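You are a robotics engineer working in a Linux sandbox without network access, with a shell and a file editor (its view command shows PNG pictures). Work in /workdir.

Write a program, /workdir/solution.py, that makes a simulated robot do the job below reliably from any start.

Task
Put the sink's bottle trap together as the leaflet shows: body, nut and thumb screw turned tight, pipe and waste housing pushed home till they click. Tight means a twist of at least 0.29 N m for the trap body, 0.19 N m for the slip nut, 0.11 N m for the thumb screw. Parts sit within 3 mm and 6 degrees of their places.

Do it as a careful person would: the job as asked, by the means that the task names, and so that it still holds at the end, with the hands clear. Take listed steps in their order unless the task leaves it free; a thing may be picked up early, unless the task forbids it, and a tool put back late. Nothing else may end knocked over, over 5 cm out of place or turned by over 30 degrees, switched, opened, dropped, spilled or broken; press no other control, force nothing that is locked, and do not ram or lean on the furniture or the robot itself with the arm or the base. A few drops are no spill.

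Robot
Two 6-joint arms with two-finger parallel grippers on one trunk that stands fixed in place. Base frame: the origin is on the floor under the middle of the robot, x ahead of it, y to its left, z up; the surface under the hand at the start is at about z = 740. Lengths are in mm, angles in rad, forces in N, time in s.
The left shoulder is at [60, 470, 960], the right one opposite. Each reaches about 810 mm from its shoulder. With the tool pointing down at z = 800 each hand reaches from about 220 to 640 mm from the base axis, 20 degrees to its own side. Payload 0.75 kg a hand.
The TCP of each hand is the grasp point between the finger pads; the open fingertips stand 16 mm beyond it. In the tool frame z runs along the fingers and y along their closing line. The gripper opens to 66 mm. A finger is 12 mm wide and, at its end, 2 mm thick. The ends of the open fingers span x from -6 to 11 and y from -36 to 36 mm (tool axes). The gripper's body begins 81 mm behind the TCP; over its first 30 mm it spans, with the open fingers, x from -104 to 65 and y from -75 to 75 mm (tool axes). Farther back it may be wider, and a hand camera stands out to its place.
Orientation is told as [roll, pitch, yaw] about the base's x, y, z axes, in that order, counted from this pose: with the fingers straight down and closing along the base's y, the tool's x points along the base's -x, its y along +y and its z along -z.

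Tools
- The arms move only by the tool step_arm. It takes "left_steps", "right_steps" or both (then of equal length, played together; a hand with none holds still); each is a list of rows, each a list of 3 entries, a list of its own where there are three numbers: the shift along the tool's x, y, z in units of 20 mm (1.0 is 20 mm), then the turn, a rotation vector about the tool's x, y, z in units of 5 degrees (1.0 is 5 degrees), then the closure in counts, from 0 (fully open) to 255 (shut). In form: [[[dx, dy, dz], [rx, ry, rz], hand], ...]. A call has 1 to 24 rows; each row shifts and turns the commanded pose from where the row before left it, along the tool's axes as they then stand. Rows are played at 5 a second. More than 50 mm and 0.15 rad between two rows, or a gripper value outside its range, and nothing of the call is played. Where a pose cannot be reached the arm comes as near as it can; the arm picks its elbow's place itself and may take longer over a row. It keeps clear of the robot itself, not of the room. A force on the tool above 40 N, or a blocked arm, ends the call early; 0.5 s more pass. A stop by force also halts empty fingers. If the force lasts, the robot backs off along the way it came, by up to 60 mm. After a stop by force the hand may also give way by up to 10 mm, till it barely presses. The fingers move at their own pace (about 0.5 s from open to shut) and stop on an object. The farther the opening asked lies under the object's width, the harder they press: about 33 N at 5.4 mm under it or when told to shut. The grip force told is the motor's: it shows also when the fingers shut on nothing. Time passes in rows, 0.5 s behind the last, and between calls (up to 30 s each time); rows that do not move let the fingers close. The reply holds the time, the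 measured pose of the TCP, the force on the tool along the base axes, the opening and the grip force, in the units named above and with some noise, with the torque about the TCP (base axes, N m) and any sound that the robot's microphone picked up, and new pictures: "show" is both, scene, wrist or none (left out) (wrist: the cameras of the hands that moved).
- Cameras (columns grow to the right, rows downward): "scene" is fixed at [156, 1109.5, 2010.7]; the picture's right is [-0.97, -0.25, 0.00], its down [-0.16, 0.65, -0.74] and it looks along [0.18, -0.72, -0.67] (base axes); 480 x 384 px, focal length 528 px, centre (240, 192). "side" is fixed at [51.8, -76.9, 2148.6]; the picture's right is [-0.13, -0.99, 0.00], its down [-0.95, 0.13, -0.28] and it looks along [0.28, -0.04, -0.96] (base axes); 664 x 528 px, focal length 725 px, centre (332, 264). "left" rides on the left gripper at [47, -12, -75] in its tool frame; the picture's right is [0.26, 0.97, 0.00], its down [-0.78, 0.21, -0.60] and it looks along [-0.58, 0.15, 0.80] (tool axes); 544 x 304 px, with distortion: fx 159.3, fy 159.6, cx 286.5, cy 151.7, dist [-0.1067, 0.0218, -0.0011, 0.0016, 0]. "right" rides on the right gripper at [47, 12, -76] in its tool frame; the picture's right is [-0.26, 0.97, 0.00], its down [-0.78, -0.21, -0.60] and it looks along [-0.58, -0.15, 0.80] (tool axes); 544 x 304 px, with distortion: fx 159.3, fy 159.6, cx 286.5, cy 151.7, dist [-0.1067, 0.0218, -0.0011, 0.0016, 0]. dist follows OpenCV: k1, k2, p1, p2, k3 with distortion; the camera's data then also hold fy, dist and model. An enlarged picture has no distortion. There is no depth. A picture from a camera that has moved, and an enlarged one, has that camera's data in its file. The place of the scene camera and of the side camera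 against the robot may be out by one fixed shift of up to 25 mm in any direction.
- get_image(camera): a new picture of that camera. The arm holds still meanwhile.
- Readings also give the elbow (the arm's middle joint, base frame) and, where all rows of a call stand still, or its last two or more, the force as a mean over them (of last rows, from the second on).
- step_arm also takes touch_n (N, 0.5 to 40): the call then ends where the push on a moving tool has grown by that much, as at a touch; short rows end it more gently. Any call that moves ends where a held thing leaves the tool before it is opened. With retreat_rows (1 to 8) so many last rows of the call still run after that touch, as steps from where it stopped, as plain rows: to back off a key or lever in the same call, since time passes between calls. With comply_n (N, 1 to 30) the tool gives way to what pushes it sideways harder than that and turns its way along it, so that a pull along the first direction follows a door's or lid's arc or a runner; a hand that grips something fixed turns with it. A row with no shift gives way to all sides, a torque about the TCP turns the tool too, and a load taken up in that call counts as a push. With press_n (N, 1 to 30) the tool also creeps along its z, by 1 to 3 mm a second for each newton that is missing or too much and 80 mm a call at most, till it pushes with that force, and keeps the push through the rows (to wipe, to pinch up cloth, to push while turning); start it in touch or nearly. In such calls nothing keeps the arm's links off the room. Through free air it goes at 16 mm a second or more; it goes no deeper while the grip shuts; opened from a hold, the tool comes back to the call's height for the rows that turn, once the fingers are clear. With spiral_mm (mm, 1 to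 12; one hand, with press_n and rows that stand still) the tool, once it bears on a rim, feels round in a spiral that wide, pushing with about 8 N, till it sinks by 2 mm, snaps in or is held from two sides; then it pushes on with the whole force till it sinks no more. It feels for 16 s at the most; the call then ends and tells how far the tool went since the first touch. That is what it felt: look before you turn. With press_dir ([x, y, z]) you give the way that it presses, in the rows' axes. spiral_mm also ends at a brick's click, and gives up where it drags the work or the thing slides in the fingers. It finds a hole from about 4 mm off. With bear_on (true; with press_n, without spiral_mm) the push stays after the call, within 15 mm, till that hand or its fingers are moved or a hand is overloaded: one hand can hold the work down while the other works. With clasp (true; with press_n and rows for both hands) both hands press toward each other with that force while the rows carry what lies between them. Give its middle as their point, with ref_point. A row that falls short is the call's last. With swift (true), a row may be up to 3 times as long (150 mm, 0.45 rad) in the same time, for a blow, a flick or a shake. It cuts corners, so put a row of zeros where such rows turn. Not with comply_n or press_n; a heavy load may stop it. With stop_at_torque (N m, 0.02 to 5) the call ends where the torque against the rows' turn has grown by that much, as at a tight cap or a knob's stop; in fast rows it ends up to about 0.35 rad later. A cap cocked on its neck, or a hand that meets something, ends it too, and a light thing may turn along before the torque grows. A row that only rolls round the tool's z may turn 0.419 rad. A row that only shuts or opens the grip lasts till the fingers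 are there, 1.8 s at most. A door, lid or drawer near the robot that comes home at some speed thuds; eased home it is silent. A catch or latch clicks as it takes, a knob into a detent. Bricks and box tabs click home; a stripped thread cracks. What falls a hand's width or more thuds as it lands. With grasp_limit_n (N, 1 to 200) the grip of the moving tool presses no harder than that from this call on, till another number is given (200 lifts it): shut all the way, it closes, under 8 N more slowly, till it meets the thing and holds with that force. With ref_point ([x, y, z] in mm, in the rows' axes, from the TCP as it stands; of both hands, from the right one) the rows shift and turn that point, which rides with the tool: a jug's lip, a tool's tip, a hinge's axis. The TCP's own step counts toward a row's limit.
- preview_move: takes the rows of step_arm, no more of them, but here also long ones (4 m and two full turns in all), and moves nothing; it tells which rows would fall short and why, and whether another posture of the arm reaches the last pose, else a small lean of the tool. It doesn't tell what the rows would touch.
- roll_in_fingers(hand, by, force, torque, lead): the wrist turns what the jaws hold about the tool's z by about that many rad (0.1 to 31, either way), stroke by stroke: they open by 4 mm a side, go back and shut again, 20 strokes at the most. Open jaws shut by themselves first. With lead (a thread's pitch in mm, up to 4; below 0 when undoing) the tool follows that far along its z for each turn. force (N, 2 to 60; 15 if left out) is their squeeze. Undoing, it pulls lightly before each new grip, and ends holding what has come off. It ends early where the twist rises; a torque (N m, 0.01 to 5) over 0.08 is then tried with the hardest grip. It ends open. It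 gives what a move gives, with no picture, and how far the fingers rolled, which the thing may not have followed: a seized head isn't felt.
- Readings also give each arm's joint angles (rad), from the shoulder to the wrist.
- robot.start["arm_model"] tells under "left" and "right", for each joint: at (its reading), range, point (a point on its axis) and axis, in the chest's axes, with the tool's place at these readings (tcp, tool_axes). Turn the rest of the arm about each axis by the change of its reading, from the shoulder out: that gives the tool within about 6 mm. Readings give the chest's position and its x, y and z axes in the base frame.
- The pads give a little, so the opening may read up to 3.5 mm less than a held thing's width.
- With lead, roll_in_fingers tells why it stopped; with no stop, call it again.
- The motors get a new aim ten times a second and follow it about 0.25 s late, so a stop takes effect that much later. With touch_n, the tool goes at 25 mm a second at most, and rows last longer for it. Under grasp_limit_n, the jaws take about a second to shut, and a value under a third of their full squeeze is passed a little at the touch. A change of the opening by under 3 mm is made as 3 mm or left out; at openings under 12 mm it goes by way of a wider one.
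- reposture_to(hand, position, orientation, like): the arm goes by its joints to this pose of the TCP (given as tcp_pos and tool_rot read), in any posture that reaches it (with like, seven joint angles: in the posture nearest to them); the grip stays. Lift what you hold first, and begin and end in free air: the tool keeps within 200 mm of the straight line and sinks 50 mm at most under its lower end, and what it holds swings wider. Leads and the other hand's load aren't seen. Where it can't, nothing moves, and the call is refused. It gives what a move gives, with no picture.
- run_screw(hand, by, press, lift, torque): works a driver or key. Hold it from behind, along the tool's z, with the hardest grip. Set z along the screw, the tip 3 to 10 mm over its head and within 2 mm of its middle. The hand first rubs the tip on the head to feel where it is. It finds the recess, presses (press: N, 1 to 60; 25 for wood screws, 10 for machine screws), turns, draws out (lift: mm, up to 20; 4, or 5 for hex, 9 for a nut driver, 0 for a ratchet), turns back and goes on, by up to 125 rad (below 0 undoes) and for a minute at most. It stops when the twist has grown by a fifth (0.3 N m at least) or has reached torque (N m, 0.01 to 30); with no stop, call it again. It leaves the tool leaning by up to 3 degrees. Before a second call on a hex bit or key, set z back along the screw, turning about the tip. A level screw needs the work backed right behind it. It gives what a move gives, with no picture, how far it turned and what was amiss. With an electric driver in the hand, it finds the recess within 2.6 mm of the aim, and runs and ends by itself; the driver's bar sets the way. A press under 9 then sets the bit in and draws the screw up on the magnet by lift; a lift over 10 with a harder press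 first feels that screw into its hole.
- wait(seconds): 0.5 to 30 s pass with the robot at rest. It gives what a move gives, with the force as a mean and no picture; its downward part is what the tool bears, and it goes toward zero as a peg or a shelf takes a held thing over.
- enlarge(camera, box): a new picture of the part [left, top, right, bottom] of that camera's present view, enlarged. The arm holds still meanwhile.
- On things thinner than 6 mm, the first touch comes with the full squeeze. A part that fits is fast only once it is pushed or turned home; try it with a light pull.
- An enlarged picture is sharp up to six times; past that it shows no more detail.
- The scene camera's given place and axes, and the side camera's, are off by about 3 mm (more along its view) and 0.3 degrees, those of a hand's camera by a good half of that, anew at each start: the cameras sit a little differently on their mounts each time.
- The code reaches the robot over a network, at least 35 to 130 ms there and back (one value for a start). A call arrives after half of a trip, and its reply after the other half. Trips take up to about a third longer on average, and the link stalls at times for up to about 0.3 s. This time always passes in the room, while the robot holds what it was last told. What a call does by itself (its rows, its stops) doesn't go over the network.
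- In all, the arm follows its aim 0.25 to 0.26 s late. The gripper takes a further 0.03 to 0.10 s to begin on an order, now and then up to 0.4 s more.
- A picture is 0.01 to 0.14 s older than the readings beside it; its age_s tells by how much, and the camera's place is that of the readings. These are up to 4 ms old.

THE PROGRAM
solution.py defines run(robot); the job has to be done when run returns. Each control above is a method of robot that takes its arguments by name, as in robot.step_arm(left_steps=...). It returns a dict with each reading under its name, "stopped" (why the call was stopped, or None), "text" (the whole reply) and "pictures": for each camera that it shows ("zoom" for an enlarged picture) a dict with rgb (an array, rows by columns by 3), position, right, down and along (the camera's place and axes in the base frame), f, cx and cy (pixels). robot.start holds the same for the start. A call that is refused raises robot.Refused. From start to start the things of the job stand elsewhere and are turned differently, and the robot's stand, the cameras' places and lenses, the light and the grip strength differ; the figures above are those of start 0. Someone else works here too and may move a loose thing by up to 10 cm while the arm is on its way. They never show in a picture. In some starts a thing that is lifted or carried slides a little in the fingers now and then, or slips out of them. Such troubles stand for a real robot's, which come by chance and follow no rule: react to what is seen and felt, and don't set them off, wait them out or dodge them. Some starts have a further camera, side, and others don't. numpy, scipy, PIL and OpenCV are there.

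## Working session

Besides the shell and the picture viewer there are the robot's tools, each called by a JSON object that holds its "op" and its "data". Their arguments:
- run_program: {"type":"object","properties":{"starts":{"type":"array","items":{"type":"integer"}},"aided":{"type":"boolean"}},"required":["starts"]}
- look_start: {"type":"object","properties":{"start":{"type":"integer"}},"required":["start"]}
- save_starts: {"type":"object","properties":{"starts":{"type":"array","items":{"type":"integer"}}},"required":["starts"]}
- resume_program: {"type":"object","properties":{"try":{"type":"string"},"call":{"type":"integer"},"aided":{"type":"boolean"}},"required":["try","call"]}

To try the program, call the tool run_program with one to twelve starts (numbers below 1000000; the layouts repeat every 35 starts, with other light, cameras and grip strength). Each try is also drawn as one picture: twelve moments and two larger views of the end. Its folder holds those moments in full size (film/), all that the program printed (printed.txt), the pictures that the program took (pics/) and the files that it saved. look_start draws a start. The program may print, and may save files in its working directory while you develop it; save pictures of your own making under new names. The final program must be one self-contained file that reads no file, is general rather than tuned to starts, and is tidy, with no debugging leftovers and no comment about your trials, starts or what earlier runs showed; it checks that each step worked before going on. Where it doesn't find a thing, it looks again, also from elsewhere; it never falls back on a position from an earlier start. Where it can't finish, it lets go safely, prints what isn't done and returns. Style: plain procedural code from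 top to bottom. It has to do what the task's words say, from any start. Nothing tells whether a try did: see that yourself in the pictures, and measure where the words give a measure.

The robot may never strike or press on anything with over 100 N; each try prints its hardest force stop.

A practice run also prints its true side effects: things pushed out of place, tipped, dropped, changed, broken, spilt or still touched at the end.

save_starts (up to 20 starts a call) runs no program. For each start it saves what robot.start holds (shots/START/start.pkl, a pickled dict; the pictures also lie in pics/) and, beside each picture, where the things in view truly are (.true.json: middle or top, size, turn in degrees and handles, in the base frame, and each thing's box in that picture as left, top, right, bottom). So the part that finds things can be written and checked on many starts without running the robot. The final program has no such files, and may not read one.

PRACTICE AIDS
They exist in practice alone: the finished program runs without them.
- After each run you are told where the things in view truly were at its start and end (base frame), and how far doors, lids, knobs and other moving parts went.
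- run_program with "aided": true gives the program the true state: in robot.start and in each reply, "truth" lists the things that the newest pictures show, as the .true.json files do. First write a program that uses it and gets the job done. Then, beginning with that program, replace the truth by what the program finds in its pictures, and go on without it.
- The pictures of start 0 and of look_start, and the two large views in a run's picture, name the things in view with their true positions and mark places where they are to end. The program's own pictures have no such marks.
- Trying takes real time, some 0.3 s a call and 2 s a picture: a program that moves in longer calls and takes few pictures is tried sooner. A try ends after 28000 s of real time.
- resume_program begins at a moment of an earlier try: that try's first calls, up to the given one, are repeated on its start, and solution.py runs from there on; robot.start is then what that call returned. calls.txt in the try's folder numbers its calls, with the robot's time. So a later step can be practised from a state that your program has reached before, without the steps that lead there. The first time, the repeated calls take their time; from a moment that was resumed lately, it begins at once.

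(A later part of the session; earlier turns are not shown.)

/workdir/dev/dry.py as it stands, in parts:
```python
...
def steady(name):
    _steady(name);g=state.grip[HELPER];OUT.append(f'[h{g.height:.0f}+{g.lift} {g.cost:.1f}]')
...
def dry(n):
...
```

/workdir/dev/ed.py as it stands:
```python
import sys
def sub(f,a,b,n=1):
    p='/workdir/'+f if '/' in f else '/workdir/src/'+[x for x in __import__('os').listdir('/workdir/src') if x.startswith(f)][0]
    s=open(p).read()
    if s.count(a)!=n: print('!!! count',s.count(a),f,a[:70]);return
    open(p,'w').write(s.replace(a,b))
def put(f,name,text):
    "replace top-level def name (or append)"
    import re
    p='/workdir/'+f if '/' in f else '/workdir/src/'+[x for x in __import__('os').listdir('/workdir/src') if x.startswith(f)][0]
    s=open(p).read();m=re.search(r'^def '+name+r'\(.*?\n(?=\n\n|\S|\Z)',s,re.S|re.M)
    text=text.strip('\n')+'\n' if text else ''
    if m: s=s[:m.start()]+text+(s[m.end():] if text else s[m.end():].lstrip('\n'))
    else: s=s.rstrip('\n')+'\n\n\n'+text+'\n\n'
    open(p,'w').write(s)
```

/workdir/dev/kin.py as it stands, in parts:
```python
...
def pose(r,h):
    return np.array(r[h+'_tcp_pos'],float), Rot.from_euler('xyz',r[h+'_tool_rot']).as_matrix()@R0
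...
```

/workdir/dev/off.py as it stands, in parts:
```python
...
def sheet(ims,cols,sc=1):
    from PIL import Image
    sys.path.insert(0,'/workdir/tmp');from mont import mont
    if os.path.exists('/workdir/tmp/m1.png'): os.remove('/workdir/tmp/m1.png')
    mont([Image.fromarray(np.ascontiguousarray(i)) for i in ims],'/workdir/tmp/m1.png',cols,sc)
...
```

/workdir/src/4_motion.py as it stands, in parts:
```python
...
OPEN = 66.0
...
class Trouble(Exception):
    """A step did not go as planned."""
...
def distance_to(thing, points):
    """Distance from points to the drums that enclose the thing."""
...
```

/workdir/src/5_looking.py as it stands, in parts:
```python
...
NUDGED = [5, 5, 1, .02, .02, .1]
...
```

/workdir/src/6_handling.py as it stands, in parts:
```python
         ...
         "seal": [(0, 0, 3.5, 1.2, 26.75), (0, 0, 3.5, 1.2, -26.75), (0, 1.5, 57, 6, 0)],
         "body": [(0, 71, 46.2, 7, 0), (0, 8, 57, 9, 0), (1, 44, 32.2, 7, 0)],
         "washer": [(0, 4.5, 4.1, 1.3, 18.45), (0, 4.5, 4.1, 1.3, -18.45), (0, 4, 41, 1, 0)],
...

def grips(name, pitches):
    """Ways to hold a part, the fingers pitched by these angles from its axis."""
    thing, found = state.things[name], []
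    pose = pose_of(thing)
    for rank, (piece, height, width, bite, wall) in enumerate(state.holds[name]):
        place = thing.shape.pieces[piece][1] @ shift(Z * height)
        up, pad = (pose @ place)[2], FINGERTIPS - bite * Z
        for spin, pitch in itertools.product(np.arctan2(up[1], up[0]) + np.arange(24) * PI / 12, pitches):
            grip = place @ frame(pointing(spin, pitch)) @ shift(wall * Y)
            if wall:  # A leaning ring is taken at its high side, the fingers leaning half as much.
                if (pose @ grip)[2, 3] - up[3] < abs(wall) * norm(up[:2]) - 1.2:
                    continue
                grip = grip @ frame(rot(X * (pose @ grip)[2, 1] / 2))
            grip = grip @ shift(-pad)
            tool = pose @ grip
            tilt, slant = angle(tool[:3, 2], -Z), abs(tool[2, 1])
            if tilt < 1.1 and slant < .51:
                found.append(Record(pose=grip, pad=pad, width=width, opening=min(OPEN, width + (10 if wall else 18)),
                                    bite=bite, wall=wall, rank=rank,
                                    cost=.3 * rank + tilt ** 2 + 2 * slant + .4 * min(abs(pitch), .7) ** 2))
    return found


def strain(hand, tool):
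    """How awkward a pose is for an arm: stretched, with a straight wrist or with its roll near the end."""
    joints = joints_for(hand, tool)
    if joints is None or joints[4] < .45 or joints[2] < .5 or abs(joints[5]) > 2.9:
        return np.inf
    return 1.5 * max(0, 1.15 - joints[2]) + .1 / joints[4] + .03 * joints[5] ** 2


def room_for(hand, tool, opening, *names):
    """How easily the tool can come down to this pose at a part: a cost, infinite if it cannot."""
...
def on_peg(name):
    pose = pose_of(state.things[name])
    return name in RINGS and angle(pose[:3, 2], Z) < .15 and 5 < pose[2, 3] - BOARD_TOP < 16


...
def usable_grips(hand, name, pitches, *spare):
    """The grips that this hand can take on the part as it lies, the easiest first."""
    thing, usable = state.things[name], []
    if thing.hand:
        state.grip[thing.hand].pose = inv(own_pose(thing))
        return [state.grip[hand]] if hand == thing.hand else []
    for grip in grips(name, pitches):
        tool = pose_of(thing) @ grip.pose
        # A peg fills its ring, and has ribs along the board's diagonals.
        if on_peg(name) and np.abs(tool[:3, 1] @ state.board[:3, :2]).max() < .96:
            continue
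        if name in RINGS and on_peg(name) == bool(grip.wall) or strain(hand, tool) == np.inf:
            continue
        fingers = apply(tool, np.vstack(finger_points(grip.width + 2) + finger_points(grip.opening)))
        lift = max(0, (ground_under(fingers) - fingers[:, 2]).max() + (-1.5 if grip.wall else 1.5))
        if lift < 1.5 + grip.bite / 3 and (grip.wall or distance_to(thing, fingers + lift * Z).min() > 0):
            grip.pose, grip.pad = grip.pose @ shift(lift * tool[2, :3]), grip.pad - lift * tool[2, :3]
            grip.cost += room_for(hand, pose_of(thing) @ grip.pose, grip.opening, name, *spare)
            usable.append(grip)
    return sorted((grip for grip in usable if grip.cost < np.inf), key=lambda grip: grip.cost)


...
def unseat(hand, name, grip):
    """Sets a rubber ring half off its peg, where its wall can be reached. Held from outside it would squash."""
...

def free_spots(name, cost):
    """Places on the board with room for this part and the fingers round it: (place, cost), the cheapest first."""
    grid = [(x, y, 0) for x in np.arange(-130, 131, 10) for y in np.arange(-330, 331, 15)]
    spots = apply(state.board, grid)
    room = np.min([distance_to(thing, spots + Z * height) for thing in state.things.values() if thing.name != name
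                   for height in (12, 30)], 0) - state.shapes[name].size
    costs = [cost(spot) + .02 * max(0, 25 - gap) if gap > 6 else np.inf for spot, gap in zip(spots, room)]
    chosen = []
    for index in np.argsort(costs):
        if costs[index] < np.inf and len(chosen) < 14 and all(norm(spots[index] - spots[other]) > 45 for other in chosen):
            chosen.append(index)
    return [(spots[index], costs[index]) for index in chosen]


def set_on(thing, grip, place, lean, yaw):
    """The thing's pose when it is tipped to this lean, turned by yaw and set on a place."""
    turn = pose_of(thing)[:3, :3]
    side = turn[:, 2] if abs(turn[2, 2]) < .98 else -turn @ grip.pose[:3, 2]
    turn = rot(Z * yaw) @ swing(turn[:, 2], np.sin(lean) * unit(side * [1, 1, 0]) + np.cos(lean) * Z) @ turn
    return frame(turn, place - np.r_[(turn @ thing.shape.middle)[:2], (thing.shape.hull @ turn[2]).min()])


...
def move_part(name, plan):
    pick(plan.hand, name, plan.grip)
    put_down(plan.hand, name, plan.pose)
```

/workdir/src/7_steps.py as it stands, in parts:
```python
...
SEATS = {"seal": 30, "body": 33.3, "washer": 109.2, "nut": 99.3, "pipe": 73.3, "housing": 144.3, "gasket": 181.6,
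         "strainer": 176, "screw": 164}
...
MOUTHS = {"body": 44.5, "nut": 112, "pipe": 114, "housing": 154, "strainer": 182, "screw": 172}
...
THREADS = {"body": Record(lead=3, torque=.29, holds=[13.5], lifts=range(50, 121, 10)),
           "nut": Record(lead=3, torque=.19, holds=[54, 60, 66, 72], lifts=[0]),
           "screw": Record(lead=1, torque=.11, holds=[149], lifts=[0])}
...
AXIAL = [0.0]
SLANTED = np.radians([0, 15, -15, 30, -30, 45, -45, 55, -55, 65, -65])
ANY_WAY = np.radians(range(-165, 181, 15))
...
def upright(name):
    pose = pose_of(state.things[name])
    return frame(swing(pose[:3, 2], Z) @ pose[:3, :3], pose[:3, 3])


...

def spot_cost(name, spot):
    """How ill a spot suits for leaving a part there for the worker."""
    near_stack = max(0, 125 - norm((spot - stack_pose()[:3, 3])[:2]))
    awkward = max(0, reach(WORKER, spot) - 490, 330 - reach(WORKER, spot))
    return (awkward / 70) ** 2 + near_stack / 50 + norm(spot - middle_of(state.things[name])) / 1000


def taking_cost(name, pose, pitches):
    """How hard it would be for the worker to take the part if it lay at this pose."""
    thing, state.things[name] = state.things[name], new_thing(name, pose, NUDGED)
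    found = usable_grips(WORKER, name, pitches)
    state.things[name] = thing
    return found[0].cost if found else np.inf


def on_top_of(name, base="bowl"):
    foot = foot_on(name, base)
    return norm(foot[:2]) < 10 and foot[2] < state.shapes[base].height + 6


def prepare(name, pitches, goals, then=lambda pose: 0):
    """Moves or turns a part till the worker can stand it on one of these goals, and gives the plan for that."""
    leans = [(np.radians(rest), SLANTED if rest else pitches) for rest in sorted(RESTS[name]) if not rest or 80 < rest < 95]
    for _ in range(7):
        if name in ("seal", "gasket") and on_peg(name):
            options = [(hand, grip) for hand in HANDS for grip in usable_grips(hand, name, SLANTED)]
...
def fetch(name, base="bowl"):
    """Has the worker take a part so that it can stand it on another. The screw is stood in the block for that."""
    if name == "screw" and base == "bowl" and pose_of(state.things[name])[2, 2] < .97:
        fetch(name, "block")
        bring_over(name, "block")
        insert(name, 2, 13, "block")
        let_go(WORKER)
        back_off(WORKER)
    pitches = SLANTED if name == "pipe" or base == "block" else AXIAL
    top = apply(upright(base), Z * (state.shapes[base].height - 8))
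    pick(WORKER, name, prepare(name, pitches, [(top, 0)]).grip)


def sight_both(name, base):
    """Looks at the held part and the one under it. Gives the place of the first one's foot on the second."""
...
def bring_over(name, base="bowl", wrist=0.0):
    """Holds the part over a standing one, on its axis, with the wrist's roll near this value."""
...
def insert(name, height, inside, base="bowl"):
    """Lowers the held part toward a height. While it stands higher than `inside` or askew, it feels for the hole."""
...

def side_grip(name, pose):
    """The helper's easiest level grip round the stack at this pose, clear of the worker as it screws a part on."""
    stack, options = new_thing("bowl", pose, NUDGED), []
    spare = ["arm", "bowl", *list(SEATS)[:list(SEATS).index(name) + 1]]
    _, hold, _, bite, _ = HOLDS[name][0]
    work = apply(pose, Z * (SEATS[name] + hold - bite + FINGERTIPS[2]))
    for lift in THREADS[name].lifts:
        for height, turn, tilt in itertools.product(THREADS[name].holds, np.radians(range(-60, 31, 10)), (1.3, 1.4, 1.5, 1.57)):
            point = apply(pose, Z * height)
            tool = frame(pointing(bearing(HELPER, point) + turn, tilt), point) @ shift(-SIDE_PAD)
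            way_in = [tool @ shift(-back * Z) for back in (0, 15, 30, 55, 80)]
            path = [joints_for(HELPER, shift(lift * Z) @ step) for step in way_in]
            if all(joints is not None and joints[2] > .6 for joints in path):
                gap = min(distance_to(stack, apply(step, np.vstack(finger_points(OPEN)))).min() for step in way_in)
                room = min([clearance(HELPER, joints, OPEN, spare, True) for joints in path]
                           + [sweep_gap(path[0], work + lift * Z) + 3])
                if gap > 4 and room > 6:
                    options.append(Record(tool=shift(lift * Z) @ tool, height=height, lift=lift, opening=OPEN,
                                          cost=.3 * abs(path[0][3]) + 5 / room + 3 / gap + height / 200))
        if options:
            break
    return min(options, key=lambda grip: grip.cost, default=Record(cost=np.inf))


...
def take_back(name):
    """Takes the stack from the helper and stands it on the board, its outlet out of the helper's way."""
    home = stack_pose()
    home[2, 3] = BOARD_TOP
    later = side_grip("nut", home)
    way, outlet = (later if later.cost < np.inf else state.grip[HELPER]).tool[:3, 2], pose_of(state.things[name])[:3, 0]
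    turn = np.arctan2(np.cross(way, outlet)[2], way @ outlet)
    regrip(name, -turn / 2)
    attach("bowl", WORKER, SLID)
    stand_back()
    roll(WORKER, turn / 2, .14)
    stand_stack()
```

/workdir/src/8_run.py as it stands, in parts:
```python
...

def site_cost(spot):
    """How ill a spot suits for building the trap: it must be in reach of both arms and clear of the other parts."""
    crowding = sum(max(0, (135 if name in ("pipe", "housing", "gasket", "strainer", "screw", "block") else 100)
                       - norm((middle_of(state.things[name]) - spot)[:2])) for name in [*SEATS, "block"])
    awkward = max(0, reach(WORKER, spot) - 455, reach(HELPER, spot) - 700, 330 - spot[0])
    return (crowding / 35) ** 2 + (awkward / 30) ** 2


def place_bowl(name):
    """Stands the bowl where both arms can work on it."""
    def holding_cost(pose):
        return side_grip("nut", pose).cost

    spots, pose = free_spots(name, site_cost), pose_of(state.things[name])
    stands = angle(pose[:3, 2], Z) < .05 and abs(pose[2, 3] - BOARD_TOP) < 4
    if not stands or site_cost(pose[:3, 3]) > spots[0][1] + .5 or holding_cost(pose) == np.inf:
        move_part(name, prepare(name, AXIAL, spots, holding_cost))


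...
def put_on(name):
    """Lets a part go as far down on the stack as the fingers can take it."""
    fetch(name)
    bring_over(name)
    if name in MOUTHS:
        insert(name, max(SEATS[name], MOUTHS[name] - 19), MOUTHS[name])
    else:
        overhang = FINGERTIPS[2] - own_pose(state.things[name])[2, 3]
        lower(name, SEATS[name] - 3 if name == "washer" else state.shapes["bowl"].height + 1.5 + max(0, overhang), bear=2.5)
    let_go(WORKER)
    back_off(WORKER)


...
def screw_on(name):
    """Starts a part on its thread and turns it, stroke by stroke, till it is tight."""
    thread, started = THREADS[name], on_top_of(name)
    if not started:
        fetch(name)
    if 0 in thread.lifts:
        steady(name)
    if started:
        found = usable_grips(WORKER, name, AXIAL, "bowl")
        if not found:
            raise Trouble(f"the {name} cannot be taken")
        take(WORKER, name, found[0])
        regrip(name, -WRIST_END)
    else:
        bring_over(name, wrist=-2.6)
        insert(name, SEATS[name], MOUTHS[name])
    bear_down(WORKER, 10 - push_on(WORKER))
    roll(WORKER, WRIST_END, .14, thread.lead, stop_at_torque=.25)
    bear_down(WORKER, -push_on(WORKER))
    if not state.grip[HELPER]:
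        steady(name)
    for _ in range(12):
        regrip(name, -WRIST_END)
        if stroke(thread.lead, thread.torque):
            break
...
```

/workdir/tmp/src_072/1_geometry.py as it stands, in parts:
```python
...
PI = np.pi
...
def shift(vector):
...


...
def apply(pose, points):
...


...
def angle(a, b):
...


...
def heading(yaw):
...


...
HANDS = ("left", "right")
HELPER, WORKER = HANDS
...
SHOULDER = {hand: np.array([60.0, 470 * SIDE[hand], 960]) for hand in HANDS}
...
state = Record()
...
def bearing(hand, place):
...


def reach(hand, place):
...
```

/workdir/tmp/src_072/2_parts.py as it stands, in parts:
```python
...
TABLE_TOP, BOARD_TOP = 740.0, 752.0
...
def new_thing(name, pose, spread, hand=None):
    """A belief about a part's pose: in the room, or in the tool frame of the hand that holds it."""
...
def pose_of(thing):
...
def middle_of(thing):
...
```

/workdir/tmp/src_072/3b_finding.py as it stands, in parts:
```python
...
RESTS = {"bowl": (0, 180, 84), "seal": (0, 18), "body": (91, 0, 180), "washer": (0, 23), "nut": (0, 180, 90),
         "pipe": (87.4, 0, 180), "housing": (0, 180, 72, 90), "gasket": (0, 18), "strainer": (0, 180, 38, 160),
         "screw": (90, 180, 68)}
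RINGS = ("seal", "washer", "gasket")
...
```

```bash
cd /workdir && python - <<'E'
import sys;sys.path.insert(0,'dev')
from ed import *
sub('7','top = apply(upright(base), Z * (state.shapes[base].height - 8))','top = apply(upright(base), Z * (state.shapes[base].height + (10 if name in RINGS else -2)))')
E
cat > dry.sh <<'E'
#!/bin/bash
cd /workdir; export OMP_NUM_THREADS=1; echo "$@" | tr ' ' '\n' | timeout 560 xargs -P2 -n1 python dev/dry.py 2>&1 | sort -n -s -k1,1
E
chmod +x dry.sh; ./dry.sh 0 1 2 3 4 5
```

```text
0  bowR0> @[ 387. -146.] r460/697 c0.0 seaR11 bodR30(1.6)_ bodR48(2.2)> bodR0 [h14+50 1.0] wasL15> wasR0 nutL15> nutR0 TROUBLE the left arm has no free way screw_on>steady>steady>travel 18s
1  bowR0> @[295. -46.] r485/567 c1.8 seaL22> seaR0 bodR22(1.8)_ bodR16_ bodR16_ bodR16_ bodR16_ bodR16_ bodR16_ TROUBLE the body cannot be taken screw_on>fetch>prepare 44s
2  bowR0> @[331. -92.] r465/623 c0.3 seaR24> seaR0 bodR14_ bodR16_ bodR48(1.9)> bodR0 [h14+50 1.2] wasL45(1.7)> wasR0 nutL45> nutR0 [h72+0 1.6] pipR19_ pipR32 houR0 gasR10 strR0 scrR29 scrR0 [h149+0 1.4] OK 33s
3  bowR0> @[320. -87.] r463/614 c0.1 seaR24> seaR0 bodL16_ bodR48(2.5)> bodR0 [h14+50 1.2] wasL30> wasR0 nutL30> nutR0 [h72+0 1.6] pipR23(2.1)_ pipR32 houR0 gasR11 strR0 scrR35 scrR0 [h149+0 1.4] OK 28s
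4  bowR0> @[ 332. -100.] r460/631 c0.0 seaR24> seaR0 bodR22_ bodR48(2.0)> bodR0 [h14+50 1.2] wasR30(1.8)> wasR0 nutL45> nutR0 [h72+0 1.6] pipR22 houR0 gasR10 strR39 scrR35 scrR0 [h149+0 1.4] OK 24s
5  bowR0> @[322. -94.] r458/622 c0.2 seaR24> seaR0 bodL29_ bodR48(2.0)> bodR0 [h14+50 1.2] wasL30> wasR0 nutL0> nutR0 TROUBLE the left arm has no free way screw_on>steady>steady>travel 21s
```

```bash
cd /workdir && python - <<'E'
import sys;sys.path.insert(0,'dev')
from ed import *
sub('8','''    thread, started = THREADS[name], on_top_of(name)
    if not started:
        fetch(name)
    if 0 in thread.lifts:
        steady(name)
    if started:
''','''    thread = THREADS[name]
    if on_top_of(name):
''')
sub('8','''        bring_over(name, wrist=-2.6)
        insert(name, SEATS[name], MOUTHS[name])
''','''        fetch(name)
        bring_over(name, wrist=-2.6)
    if 0 in thread.lifts:
        steady(name)
        sight_both(name, "bowl")
    insert(name, SEATS[name], MOUTHS[name])
''')
E
grep -h "PICK body" runs/04*/o.txt | sort | uniq; cat > tmp/t.py <<'E'
import sys;sys.argv=sys.argv[:1];exec(open('/workdir/dev/dry.py').read())
_pm=plan_move
def plan_move(hands,name,pitches,goals,lean=0.,then=lambda p:0):
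    r=_pm(hands,name,pitches,goals,lean,then)
    if name=='body' and len(hands)>1 and lean==0:
        P=pose_of(state.things[name]);print('body',P[:3,3],'axis rel bearing',np.degrees(np.arctan2(P[1,2],P[0,2])-bearing(WORKER,P[:3,3])).round(),r and round(r.cost,1))
        for h in HANDS: print('  ',h,[(g.rank,round(np.degrees(np.arccos(-g.pose[2,2]))),round(g.pose[2,0],1),round(g.cost,1)) for g in usable_grips(h,name,pitches)].__repr__().replace('np.float64',''))
        cnt.append(1)
        if len(cnt)>2: raise SystemExit
    return r
cnt=[]
dry(1)
E
OMP_NUM_THREADS=1 python tmp/t.py
```

```text
#242 PICK body right w 46.2 wall 0 tilt 30 slant 0.26 cost 1.52
#297 PICK body right w 46.2 wall 0 tilt 0 slant 0.00 cost 0.15
body [455. 115. 781.] axis rel bearing -130.0 None
   left [(1, 90, (-1.0), (0.7)), (1, 105, (-1.0), (0.7)), (1, 90, (1.0), (0.9)), (1, 105, (1.0), (0.9)), (1, 120, (-0.9), (1.0)), (1, 120, (0.9), (1.1)), (1, 90, (-1.0), (1.2)), (1, 105, (-1.0), (1.3)), (1, 105, (-1.0), (1.4)), (1, 75, (-1.0), (1.4)), (1, 135, (0.7), (1.4)), (1, 105, (1.0), (1.4)), (1, 135, (-0.7), (1.5)), (1, 90, (1.0), (1.5)), (1, 120, (-0.9), (1.5)), (1, 75, (1.0), (1.6)), (1, 105, (1.0), (1.6)), (1, 75, (-1.0), (1.6)), (2, 91, (0.0), (1.6)), (1, 120, (0.9), (1.6)), (1, 90, (-1.0), (1.6)), (2, 91, (-0.0), (1.7)), (1, 90, (1.0), (1.8)), (1, 75, (1.0), (1.8)), (1, 135, (-0.7), (1.9)), (1, 135, (0.7), (2.0)), (1, 90, (-1.0), (2.0)), (1, 150, (-0.5), (2.0)), (1, 75, (-1.0), (2.1)), (1, 105, (-1.0), (2.1)), (2, 106, (0.0), (2.2)), (1, 120, (-0.9), (2.2)), (1, 105, (-1.0), (2.2)), (1, 120, (0.9), (2.3)), (1, 105, (1.0), (2.3)), (2, 106, (-0.0), (2.3)), (1, 150, (-0.5), (2.5)), (1, 135, (-0.7), (2.5)), (1, 135, (0.7), (2.6))]
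   right [(0, 75, (1.0), (1.7)), (0, 75, (-1.0), (1.8)), (0, 75, (1.0), (1.9)), (0, 75, (-1.0), (2.0)), (1, 45, (0.7), (2.7)), (1, 75, (1.0), (2.8)), (1, 75, (-1.0), (2.9)), (1, 45, (0.7), (3.0))]
body [ 417. -154.  782.] axis rel bearing -86.0 None
   left [(1, 150, (-0.5), (3.1))]
   right [(0, 75, (-1.0), (0.5)), (0, 75, (1.0), (0.5)), (1, 90, (-1.0), (0.7)), (1, 90, (1.0), (0.7)), (1, 75, (-1.0), (0.8)), (1, 105, (1.0), (0.8)), (1, 105, (-1.0), (0.8)), (1, 75, (1.0), (0.9)), (2, 91, (0.0), (1.0)), (1, 120, (0.9), (1.0)), (1, 60, (-0.9), (1.0)), (1, 120, (-0.9), (1.0)), (0, 75, (-1.0), (1.1)), (1, 60, (0.9), (1.1)), (0, 75, (1.0), (1.2)), (0, 75, (-1.0), (1.2)), (0, 75, (1.0), (1.2)), (1, 90, (-1.0), (1.3)), (1, 90, (1.0), (1.3)), (1, 75, (-1.0), (1.4)), (1, 105, (1.0), (1.4)), (1, 105, (-1.0), (1.4)), (1, 90, (-1.0), (1.4)), (1, 75, (-1.0), (1.4)), (1, 135, (-0.7), (1.4)), (1, 75, (1.0), (1.4)), (1, 90, (1.0), (1.4)), (1, 105, (1.0), (1.4)), (1, 105, (-1.0), (1.5)), (1, 75, (1.0), (1.5)), (2, 77, (-0.1), (1.5)), (2, 91, (-0.0), (1.5)), (1, 120, (0.9), (1.6)), (1, 120, (-0.9), (1.6)), (1, 120, (0.9), (1.6)), (1, 60, (-0.9), (1.6)), (1, 120, (-0.9), (1.7)), (1, 60, (0.9), (1.7)), (2, 77, (0.1), (1.8)), (0, 75, (-1.0), (1.8)), (1, 150, (-0.5), (1.9)), (1, 135, (-0.7), (1.9)), (0, 75, (1.0), (2.0)), (2, 106, (-0.0), (2.0)), (1, 135, (-0.7), (2.1)), (1, 75, (-1.0), (2.1)), (2, 76, (-0.0), (2.2)), (1, 45, (0.7), (2.3)), (1, 120, (0.9), (2.4)), (1, 75, (1.0), (2.4)), (1, 60, (-0.9), (2.4)), (1, 150, (-0.5), (2.4)), (1, 105, (1.0), (2.6)), (1, 105, (-1.0), (2.6)), (1, 120, (0.9), (2.7)), (1, 120, (-0.9), (2.7)), (1, 150, (-0.5), (2.7)), (1, 135, (-0.7), (2.8))]
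body [ 417. -154.  782.] axis rel bearing -86.0 None
   left [(1, 150, (-0.5), (3.1))]
   right [(0, 75, (-1.0), (0.5)), (0, 75, (1.0), (0.5)), (1, 90, (-1.0), (0.7)), (1, 90, (1.0), (0.7)), (1, 75, (-1.0), (0.8)), (1, 105, (1.0), (0.8)), (1, 105, (-1.0), (0.8)), (1, 75, (1.0), (0.9)), (2, 91, (0.0), (1.0)), (1, 120, (0.9), (1.0)), (1, 60, (-0.9), (1.0)), (1, 120, (-0.9), (1.0)), (0, 75, (-1.0), (1.1)), (1, 60, (0.9), (1.1)), (0, 75, (1.0), (1.2)), (0, 75, (-1.0), (1.2)), (0, 75, (1.0), (1.2)), (1, 90, (-1.0), (1.3)), (1, 90, (1.0), (1.3)), (1, 75, (-1.0), (1.4)), (1, 105, (1.0), (1.4)), (1, 105, (-1.0), (1.4)), (1, 90, (-1.0), (1.4)), (1, 75, (-1.0), (1.4)), (1, 135, (-0.7), (1.4)), (1, 75, (1.0), (1.4)), (1, 90, (1.0), (1.4)), (1, 105, (1.0), (1.4)), (1, 105, (-1.0), (1.5)), (1, 75, (1.0), (1.5)), (2, 77, (-0.1), (1.5)), (2, 91, (-0.0), (1.5)), (1, 120, (0.9), (1.6)), (1, 120, (-0.9), (1.6)), (1, 120, (0.9), (1.6)), (1, 60, (-0.9), (1.6)), (1, 120, (-0.9), (1.7)), (1, 60, (0.9), (1.7)), (2, 77, (0.1), (1.8)), (0, 75, (-1.0), (1.8)), (1, 150, (-0.5), (1.9)), (1, 135, (-0.7), (1.9)), (0, 75, (1.0), (2.0)), (2, 106, (-0.0), (2.0)), (1, 135, (-0.7), (2.1)), (1, 75, (-1.0), (2.1)), (2, 76, (-0.0), (2.2)), (1, 45, (0.7), (2.3)), (1, 120, (0.9), (2.4)), (1, 75, (1.0), (2.4)), (1, 60, (-0.9), (2.4)), (1, 150, (-0.5), (2.4)), (1, 105, (1.0), (2.6)), (1, 105, (-1.0), (2.6)), (1, 120, (0.9), (2.7)), (1, 120, (-0.9), (2.7)), (1, 150, (-0.5), (2.7)), (1, 135, (-0.7), (2.8))]
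```

```bash
cd /workdir && python - <<'E'
import sys;sys.path.insert(0,'dev')
from ed import *
sub('6','"body": [(0, 71, 46.2, 7, 0)','"body": [(0, 72, 46.2, 6.5, 0)')
E
./dry.sh $(seq 0 19)
```

```text
0  bowR0> @[ 387. -146.] r460/697 c0.0 seaR11 bodL31> bodR0 [h14+50 1.0] wasL15> wasR0 nutL15> nutR0 [h72+0 1.4] pipR22 houR0 gasR9 strR0 scrR35 scrR0 [h149+0 1.4] OK 15s
1  bowR0> @[295. -46.] r485/567 c1.8 seaL22> seaR0 bodR34(1.7)> bodR0 [h14+50 1.2] wasL30> wasR0 nutL30> nutR0 [h72+0 1.7] pipL31(2.2)> pipR0 houR0 gasR11 strR0 scrR25 scrR0 [h149+0 1.5] OK 24s
2  bowR0> @[331. -92.] r465/623 c0.3 seaR24> seaR0 bodR14_ bodR31> bodR0 [h14+50 1.2] TROUBLE the washer cannot be taken lay_in>put_on>fetch>prepare 18s
3  bowR0> @[320. -87.] r463/614 c0.1 seaR24> seaR0 bodL31> bodR0 [h14+50 1.2] wasL30> wasR0 nutL30> nutR0 [h72+0 1.6] pipR23(2.1)_ pipR32 houR0 gasR11 strR0 scrR35 scrR0 [h149+0 1.4] OK 24s
4  bowR0> @[ 332. -100.] r460/631 c0.0 seaR24> seaR0 bodR34> bodR0 [h14+50 1.2] wasR30(1.8)> wasR0 nutL45> nutR0 [h72+0 1.6] pipR22 houR0 gasR10 strR39 scrR35 scrR0 [h149+0 1.4] OK 19s
5  bowR0> @[322. -94.] r458/622 c0.2 seaR24> seaR0 bodL29_ bodR31> bodR0 [h14+50 1.2] wasL30> wasR0 nutL30> nutR0 [h72+0 1.6] pipR25 houR0 gasR10 strR0 scrR35 scrR0 [h149+0 1.4] OK 24s
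6  bowR0> @[299. -43.] r489/565 c1.5 seaR30> seaR0 bodL34> bodR0 [h14+50 1.4] wasL30> wasR0 nutL30> nutR0 [h72+0 1.9] pipR26(1.8) houR0 gasR10 strR0 TROUBLE the screw cannot be taken screw_on>fetch>fetch>prepare 19s
7  bowR0> @[321. -74.] r475/603 c1.5 seaR30(1.6)> seaR0 bodL29_ bodR31> bodR0 [h14+50 1.2] wasL30> wasR0 nutL45> nutR0 [h72+0 1.6] pipR32 houR0 gasR11 strR0 scrR35 scrR0 [h149+0 1.4] OK 21s
8  bowR15> bowR0> @[314. -56.] r486/584 c3.5 seaL22> seaR0 bodL46> bodR0 [h14+50 1.2] wasL30> wasR0 nutL0> nutR0 [h72+0 1.6] pipR32 houR0 gasR11 strR0 scrR35 scrR0 [h149+0 1.4] OK 26s
9  bowL15> bowR0> @[314. -59.] r483/587 c2.6 seaL22> seaR0 bodL14_ bodR31> bodR0 [h14+50 1.2] wasL30> wasR0 nutL0> nutR0 [h72+0 1.6] pipR23(1.9)_ pipR32 houR0 gasR11 strR0 scrR0_ scrR35 scrR0 [h149+0 1.4] OK 31s
10  bowL30> bowR0> @[368. -40.] r529/596 c9.9 seaL22> seaR0 bodL1_ bodR31> bodR0 [h14+50 1.1] wasL0> wasR0> wasR0 nutL0> nutR0> TROUBLE the right arm has no free way screw_on>fetch>prepare>move_part>put_down>put_down>come_over>travel 22s
11  bowR0> @[ 333. -101.] r459/633 c0.0 seaR11 bodL34> bodR0 [h14+50 1.2] wasR30(1.7)> wasR0 nutL45> nutR0 [h72+0 1.6] pipR4_ pipR32 houR0 gasR10 strR0 scrR0_ scrR35 scrR0 [h149+0 1.4] OK 22s
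12  bowR0> @[ 378. -147.] r453/695 c0.0 seaR11 bodL48(2.3)> bodR0 [h14+50 1.0] wasL15> wasR0 nutL15> nutR0 [h72+0 1.5] pipR32 houR0 gasR11 strR0 scrR35 scrR0 [h149+0 1.4] OK 12s
13  bowR0> @[ 323. -100.] r454/628 c0.1 seaR24> seaR0 bodR29_ bodR31> bodR0 [h14+50 1.2] wasR30(2.0)> wasR0 TROUBLE the nut cannot be taken screw_on>fetch>prepare 19s
14  bowL15> bowR0> @[322. -64.] r483/595 c3.3 seaL10> seaR0 bodL31> bodR0 [h14+50 1.1] wasL30> wasR0 nutL0> nutR0 [h72+0 1.6] pipR32 houR0 gasR11 strR0 scrR35 scrR0 [h149+0 1.4] OK 19s
15  bowR30> bowR0> @[ 377. -104.] r484/656 c3.3 seaL11> seaR0 bodL30(2.2)_ bodR31> bodR0 [h14+50 1.1] wasL15> wasR0 nutL15> nutR0 [h72+0 1.5] TROUBLE the pipe cannot be taken push_home>put_on>fetch>prepare 19s
16  bowL15> bowR0> @[ 342. -195.] r393/722 c1.2 seaL10> seaR0 bodR46> bodR0 [h14+50 1.1] wasL15> wasR0 nutL15> nutR0 [h72+0 1.5] pipL21(1.7)_ pipR32 houR30> houR0 gasR10> gasR0 strR0 scrR47(1.8) scrR0 [h149+0 1.4] OK 25s
17  bowR0> @[ 330. -102.] r456/632 c0.0 seaR11 bodL34> bodR0 [h14+50 1.4] wasL0> wasR0 nutL0> nutR0 [h72+0 1.8] pipR32 houR0 gasR10 strR0 scrR35 scrR0 [h149+0 1.4] OK 16s
18  bowR15> bowR0> @[ 378. -149.] r452/695 c0.0 seaR24> seaR0 bodL48(2.1)> bodR0 [h14+50 1.0] wasL15> wasR0 nutL15> nutR0 [h72+0 1.5] pipR33_ pipR22 houR0 gasR11 strR0 scrR35 scrR0 [h149+0 1.4] OK 27s
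19  bowL15> bowR0> @[314. -67.] r476/594 c3.9 seaL10> seaR0 bodL48(1.7)> bodR0 [h14+50 1.1] wasL0> wasR0 nutL0> nutR0 [h72+0 1.6] pipR36(2.4)_ pipR22 houR0 gasR21> gasR0 strR0 scrR35 scrR0 [h149+0 1.4] OK 24s
```

```bash
cd /workdir && cat > tmp/t.py <<'E'
import sys;A=sys.argv[1:];sys.argv=sys.argv[:1];exec(open('/workdir/dev/dry.py').read())
def draw():
    im=np.full((400,900,3),255,np.uint8);c=state.board[:3,3]
    P=lambda p:(int(450-(p[1]-c[1])),int(215-(p[0]-c[0])))
    cv2.polylines(im,[np.array([P(apply(state.board,[a*170,b*380,0])) for a,b in((1,1),(1,-1),(-1,-1),(-1,1))])],True,(0,120,200))
    cv2.line(im,P([state.leaflet_x,state.leaflet_y]),P([state.leaflet_x,state.leaflet_y+480]),(0,0,0),2)
    for h,r in(('right',500),('left',500)): cv2.circle(im,P(SHOULDER[h]),r,(200,200,0))
    for t in state.things.values():
        cv2.polylines(im,[cv2.convexHull(np.array([P(p) for p in apply(pose_of(t),t.shape.hull)]))],True,(0,0,255) if t.name=='bowl' else (0,0,0));cv2.putText(im,t.name[:4],P(middle_of(t)+[-4,18,0]),0,.5,(200,0,0))
    return im
ims=[]
for n in A: dry(int(n));im=draw();cv2.putText(im,n,(5,25),0,.8,(0,0,0),2);ims.append(im)
ims+=[ims[0]*0]*(len(ims)%2)
cv2.imwrite('/workdir/tmp/m1.png',cv2.resize(np.vstack([np.hstack(ims[i:i+2]) for i in range(0,len(ims),2)]),None,fx=.7,fy=.7,interpolation=cv2.INTER_AREA))
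E
OMP_NUM_THREADS=1 python tmp/t.py 2 6 10 13 15 8 >/dev/null
```

```text
(no output)
```

View /workdir/tmp/m1.png

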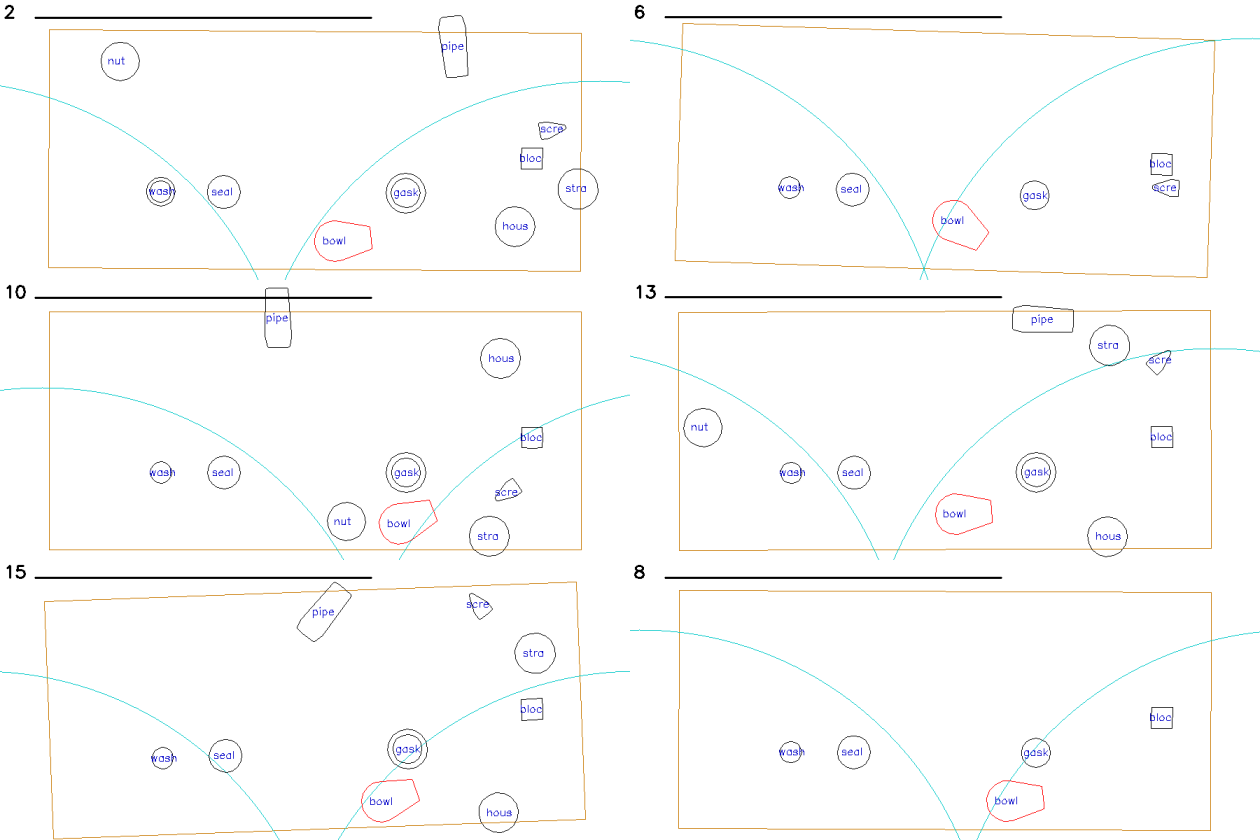

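```bash
cd /workdir && python - <<'E'
import sys;sys.path.insert(0,'dev')
from ed import *
put('6','free_spots','''
def free_spots(name, cost, spare=()):
    """Places on the board with room for this part and the fingers round it: (place, cost), the cheapest first."""
    grid = [(x, y, 0) for x in np.arange(-130, 131, 10) for y in np.arange(-330, 331, 15)]
    spots = apply(state.board, grid)
    room = np.min([distance_to(thing, spots + Z * height) for thing in state.things.values() for height in (12, 30)
                   if thing.name not in (name, *spare)], 0) - state.shapes[name].size
    costs = [cost(spot) + .02 * max(0, 25 - gap) if gap > 6 else np.inf for spot, gap in zip(spots, room)]
    chosen = []
    for index in np.argsort(costs):
        if costs[index] < np.inf and len(chosen) < 14 and all(norm(spots[index] - spots[other]) > 35 for other in chosen):
            chosen.append(index)
    return [(spots[index], costs[index]) for index in chosen]
''')
put('6','plan_move','''
def plan_move(hand, name, pitches, goals, lean=0.0, then=lambda pose: 0):
    """The cheapest way to take a part to one of these (place, cost), given what each pose will then cost."""
    thing, plans, possible = state.things[name], [], {}
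    kinds = {(grip.rank, *np.round(grip.pose[2, :3], 1)): grip for grip in usable_grips(hand, name, pitches)[::-1]}
    for grip, (place, cost), yaw in itertools.product(kinds.values(), goals, np.arange(12) * PI / 6):
        pose = set_on(thing, grip, place, lean, yaw)
        tool = pose @ grip.pose
        cost += grip.cost + .6 * angle(tool[:3, 2], -Z) ** 2 + abs(pose[:3, 2] @ heading(bearing(WORKER, place)))
        cost += max(0, -tool[2, 0])  # From under the fingers the camera sees little of the place.
        if abs(tool[2, 1]) < .51 and tool[2, 2] < -.4 and strain(hand, tool) < np.inf:
            plans.append(Record(hand=hand, grip=grip, pose=pose, cost=cost + strain(hand, tool)))
    for plan in sorted(plans, key=lambda plan: plan.cost)[:1500]:
        key = (*np.round(plan.pose[:2, 3] / 10), *np.round(3 * plan.pose[:2, 2]))
        if key not in possible and len(possible) < 20:
            if room_for(hand, plan.pose @ plan.grip.pose, plan.grip.opening, name) < np.inf:
                plan.cost += then(plan.pose)
                possible[key] = plan
    return cheapest(possible.values())
''')
sub('6','''def grips(name, pitches):''','''def cheapest(options):
    return min(options, key=lambda option: option.cost, default=Record(cost=np.inf))


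def grips(name, pitches):''')
sub('6','''                found.append(Record(pose=grip, pad=pad, width=width, opening=min(OPEN, width + (10 if wall else 18)),
                                    bite=bite, wall=wall, rank=rank,
                                    cost=.3 * rank + tilt ** 2 + 2 * slant + .4 * min(abs(pitch), .7) ** 2))''',
'''                found.append(Record(pose=grip, pad=pad, width=width, opening=min(OPEN, width + (10 if wall else 18)),
                                    bite=bite, wall=wall, rank=rank,
                                    cost=.3 * rank + tilt ** 2 + 2 * slant + .4 * min(abs(pitch), .7) ** 2))''')
sub('6','''            grip.cost += room_for(hand, pose_of(thing) @ grip.pose, grip.opening, name, *spare)
''','''            room = room_for(hand, pose_of(thing) @ grip.pose, grip.opening, name, *spare)
            if room == np.inf:
                grip.opening = grip.width + 6
                room = 1 + room_for(hand, pose_of(thing) @ grip.pose, grip.width + 2, name, *spare)
            grip.hand, grip.cost = hand, grip.cost + room
''')
sub('7','return min(options, key=lambda grip: grip.cost, default=Record(cost=np.inf))','return cheapest(options)')
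put('7','spot_cost','''
def spot_cost(hand, name, spot):
    """How ill a spot suits for this hand to leave a part there for the worker."""
    near_stack = max(0, 135 - norm((spot - state.site)[:2]))
    awkward = max(0, reach(WORKER, spot) - 490, 330 - reach(WORKER, spot), reach(hand, spot) - 570)
    return (awkward / 70) ** 2 + near_stack / 50 + norm(spot - middle_of(state.things[name])) / 1000
''')
put('7','taking_cost','''
def taking_cost(name, pose, pitches):
    """How hard it would be for the worker to take the part if it lay at this pose."""
    thing, state.things[name] = state.things[name], new_thing(name, pose, NUDGED)
    cost = cheapest(usable_grips(WORKER, name, pitches)).cost
    state.things[name] = thing
    return cost


def plan_relay(name):
    """The cheapest way for either hand to leave a part, upright if it can, where the worker takes it easily."""
    plans = []
    for hand, rest in itertools.product(HANDS, [rest for rest in RESTS[name] if not rest or 80 < rest < 95]):
        spots = free_spots(name, lambda spot: spot_cost(hand, name, spot) + (0 if not rest or name == "pipe" else 3.5))
        pitches = SLANTED if rest else AXIAL
        plans.append(plan_move(hand, name, ANY_WAY, spots, np.radians(rest), lambda pose: taking_cost(name, pose, pitches)))
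    return cheapest(plans)
''')
put('7','prepare','''
def prepare(name, pitches, goals, lean=0.0, then=lambda pose: 0):
    """Moves or turns a part till the worker can set it on one of these goals, and gives the plan for that."""
    for _ in range(7):
        if name in ("seal", "gasket") and on_peg(name):
            grip = cheapest(grip for hand in HANDS for grip in usable_grips(hand, name, SLANTED))
            if grip.cost == np.inf:
                break
            unseat(grip.hand, name, grip)
            continue
        plan = plan_move(WORKER, name, pitches, goals, lean, then)
        if plan.cost < np.inf and strain(WORKER, pose_of(state.things[name]) @ plan.grip.pose) < .75:
            return plan
        relay = plan_relay(name)
        if relay.cost < np.inf:
            move_part(name, relay)
        elif plan.cost < np.inf:
            return plan
        else:
            break
    raise Trouble(f"the {name} cannot be taken")
''')
put('8','site_cost','''
LATE_PARTS = ("pipe", "housing", "gasket", "strainer", "screw")


def crowding(name, spot):
    """How much a stack on this spot would be in the way of the hand that takes a part."""
    room = norm((middle_of(state.things[name]) - spot)[:2])
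    return (max(0, (135 if name in LATE_PARTS else 115) - room) / 28) ** 2


def site_cost(spot):
    """How ill a spot suits for building the trap: it must be in reach of both arms and clear of the other parts."""
    awkward = max(0, reach(WORKER, spot) - 440, reach(HELPER, spot) - 715, 330 - spot[0])
    return (awkward / 30) ** 2 + 3 * crowding("block", spot) + sum(min(crowding(name, spot), 1.5) for name in SEATS)
''')
put('8','place_bowl','''
def clear_site():
    """Moves the parts away that lie too near to where the trap will stand."""
    for name in SEATS:
        if crowding(name, state.site) > 1.5:
            rest = np.radians(RESTS[name][0])
            spots = free_spots(name, lambda spot: spot_cost(WORKER, name, spot) + 3 * (norm(spot - state.site) < 125))
            move_part(name, prepare(name, ANY_WAY, spots, rest, lambda pose: taking_cost(name, pose, SLANTED if rest else AXIAL)))


def place_bowl(name):
    """Stands the bowl where both arms can work on it."""
    pose = pose_of(state.things[name])
    spots = [(spot, cost + .5) for spot, cost in free_spots(name, site_cost, SEATS)[:8]]
    if angle(pose[:3, 2], Z) < .05 and abs(pose[2, 3] - BOARD_TOP) < 4:
        spots.append((pose[:3, 3], site_cost(pose[:3, 3])))
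    state.site = min(spots, key=lambda spot: spot[1] + min(9, side_grip("nut", shift(spot[0]), SEATS).cost))[0]
    clear_site()
    if norm(state.site - pose[:3, 3]) > 1:
        move_part(name, prepare(name, SLANTED, [(state.site, 0)]))
''')
sub('7','''def side_grip(name, pose):''','''def side_grip(name, pose, spare=()):''')
sub('7','''    spare = ["arm", "bowl", *list(SEATS)[:list(SEATS).index(name) + 1]]
''','''    spare = ["arm", "bowl", name, *spare]
''')
sub('7','later = side_grip("nut", home)','later = side_grip("nut", home, [name, "washer"])')
E
./dry.sh $(seq 0 19) | sed 's/\[h[^]]*\] //g'
```

```text
0  bowR0> @[ 347. -146.] r432/680 c0.0 seaR11 bodL31> bodR15> bodR0 wasL0> wasR0 nutL15> nutR0 pipR22 houR0 gasR10 strR0 scrR35 scrR0 OK 29s
1  gasR10> bowR15> @[ 405. -181.] r450/737 c0.5 seaL10> seaR0 bodR34(1.7)> bodR0 wasL0> wasR0 nutL0> nutR0 pipR18_ pipR32 houR0 gasR0 strR0 scrR25 scrR0 OK 38s
2  bowR15> @[331. -92.] r465/623 c0.9 seaR24> seaR0 bodR14_ bodR31> bodR0 wasL0> wasR0 nutL15> nutR0 pipR19_ pipR32 houR0 gasR10 strR0 scrR29 scrR0 OK 35s
3  bowR0> @[ 320. -102.] r451/628 c0.3 seaR24> seaR0 bodL31> bodR0 wasL0> wasR0 nutL0> nutR0 pipR23(2.1)_ pipR32 houR0 gasR10 strR0 scrR35 scrR0 OK 29s
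4  bowR0> @[ 322. -114.] r442/641 c0.1 seaR11 bodR34> bodR0 wasL0> wasR0 nutL0> nutR0 pipR22 houR0 gasR10 strR39 scrR35 scrR0 OK 27s
5  bowR0> @[322. -94.] r458/622 c0.6 seaR24> seaR0 bodL14_ bodR31> bodR0 wasL0> wasR0 nutL0> nutR0 pipR25 houR0 gasR10 strR0 scrR35 scrR0 OK 36s
6  gasR10> bowR0> @[ 405. -166.] r460/723 c0.4 seaL11> seaR0 bodL34> bodR0 wasL0> wasR0 nutL0> nutR0 pipR26(2.0) TROUBLE the left arm has no free way push_home>put_on>bring_over>come_over>travel>park>travel 26s
7  gasR10> bowR15> @[ 329. -194.] r386/716 c0.0 seaL10> seaR0 bodL14_ bodR31> bodR0 wasL0> wasR0 nutL0> nutR0 pipR32 houR0 gasR0 strR0 scrR35 scrR0 OK 34s
8  gasR10> bowR15> @[314. -86.] r461/611 c0.8 seaL10> seaR0 bodL31> bodR0 wasL0> wasR0 nutL0> nutR0 pipR32 houR0 gasR0 strR0 scrR35 scrR0 OK 27s
9  gasR10> bowR30> @[313. -89.] r458/614 c0.4 seaL10> seaR0 bodL1_ bodR31> bodR0 wasL0> wasR0 nutL0> nutR0 pipR23(1.9)_ pipR32 houR0 gasR0 strR0 scrR0_ scrR35 scrR0 OK 43s
10  strR0> scrR0_ bowR30> bowR0> @[ 368. -175.] r426/715 c0.0 seaL11> seaR0 bodL1_ bodL1_ bodL1_ bodL1_ bodL1_ bodL1_ bodL1_ TROUBLE the body cannot be taken screw_on>fetch>prepare 73s
11  bowR0> @[ 324. -116.] r441/643 c0.1 seaR11 bodL34> bodR0 wasL0> wasR0 nutL0> nutR0 pipR4_ pipR32 houR0 gasR10 strR0 scrR0_ scrR35 scrR0 OK 32s
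12  bowR0> @[ 369. -163.] r436/704 c0.0 seaR11 bodR45(2.3)_ bodR31> bodR0 wasL15> wasR0 nutL15> nutR0 pipR32 houR0 gasR11 strR0 scrR35 scrR0 OK 31s
13  bowR0> @[ 323. -100.] r454/628 c0.2 seaR24> seaR0 bodR29_ bodR31> bodR0 wasL0> wasR0 nutL0> nutR0 pipR18_ pipR32 houR0 gasR10 strR0 scrR35 scrR0 OK 47s
14  gasR10> bowR30> @[ 323. -109.] r447/636 c0.1 seaL10> seaR0 bodL31> bodR0 wasL0> wasR0 nutL0> nutR0 pipR32 houR0 gasR0 strR0 scrR29 TROUBLE the right arm has no free way screw_on>fetch>fetch>pick>pick>take>grasp>come_over>travel 26s
15  gasR10> bowR30> @[ 378. -149.] r452/696 c0.3 seaL11> seaR0 bodL20(2.0)_ bodR31> TROUBLE the left arm has no free way screw_on>fetch>prepare>move_part>put_down>put_down>come_over>travel>park>travel 23s
16  bowR30> @[ 342. -210.] r383/736 c0.9 seaL11> seaR0 bodR46> bodR0 wasL15> wasR0 nutL15> nutR0 pipL21(1.7)_ pipR32 houR30> houR0 gasR10 strR0 scrR47(1.8) scrR0 OK 32s
17  bowR0> @[ 329. -117.] r444/646 c0.1 seaR11 bodL61(1.8)> bodR0 wasL0> wasR0 nutL0> nutR0 pipR32 houR0 gasR9 strR0 scrR35 scrR0 OK 28s
18  bowR15> @[ 378. -149.] r452/695 c0.2 seaR24> seaR0 bodL48(2.1)> bodR0 wasL15> wasR0 nutL15> nutR0 pipR33_ pipR22 houR0 gasR11 strR0 scrR35 scrR0 OK 25s
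19  strR0> bowR45(1.6)> @[ 321. -203.] r374/721 c0.1 seaL11> seaR0 bodL31> bodR0 wasL15> wasR0 nutL15> nutR0 pipR36(2.4)_ pipR22 houR0 gasR11 strR0 scrR35 scrR0 OK 26s
```

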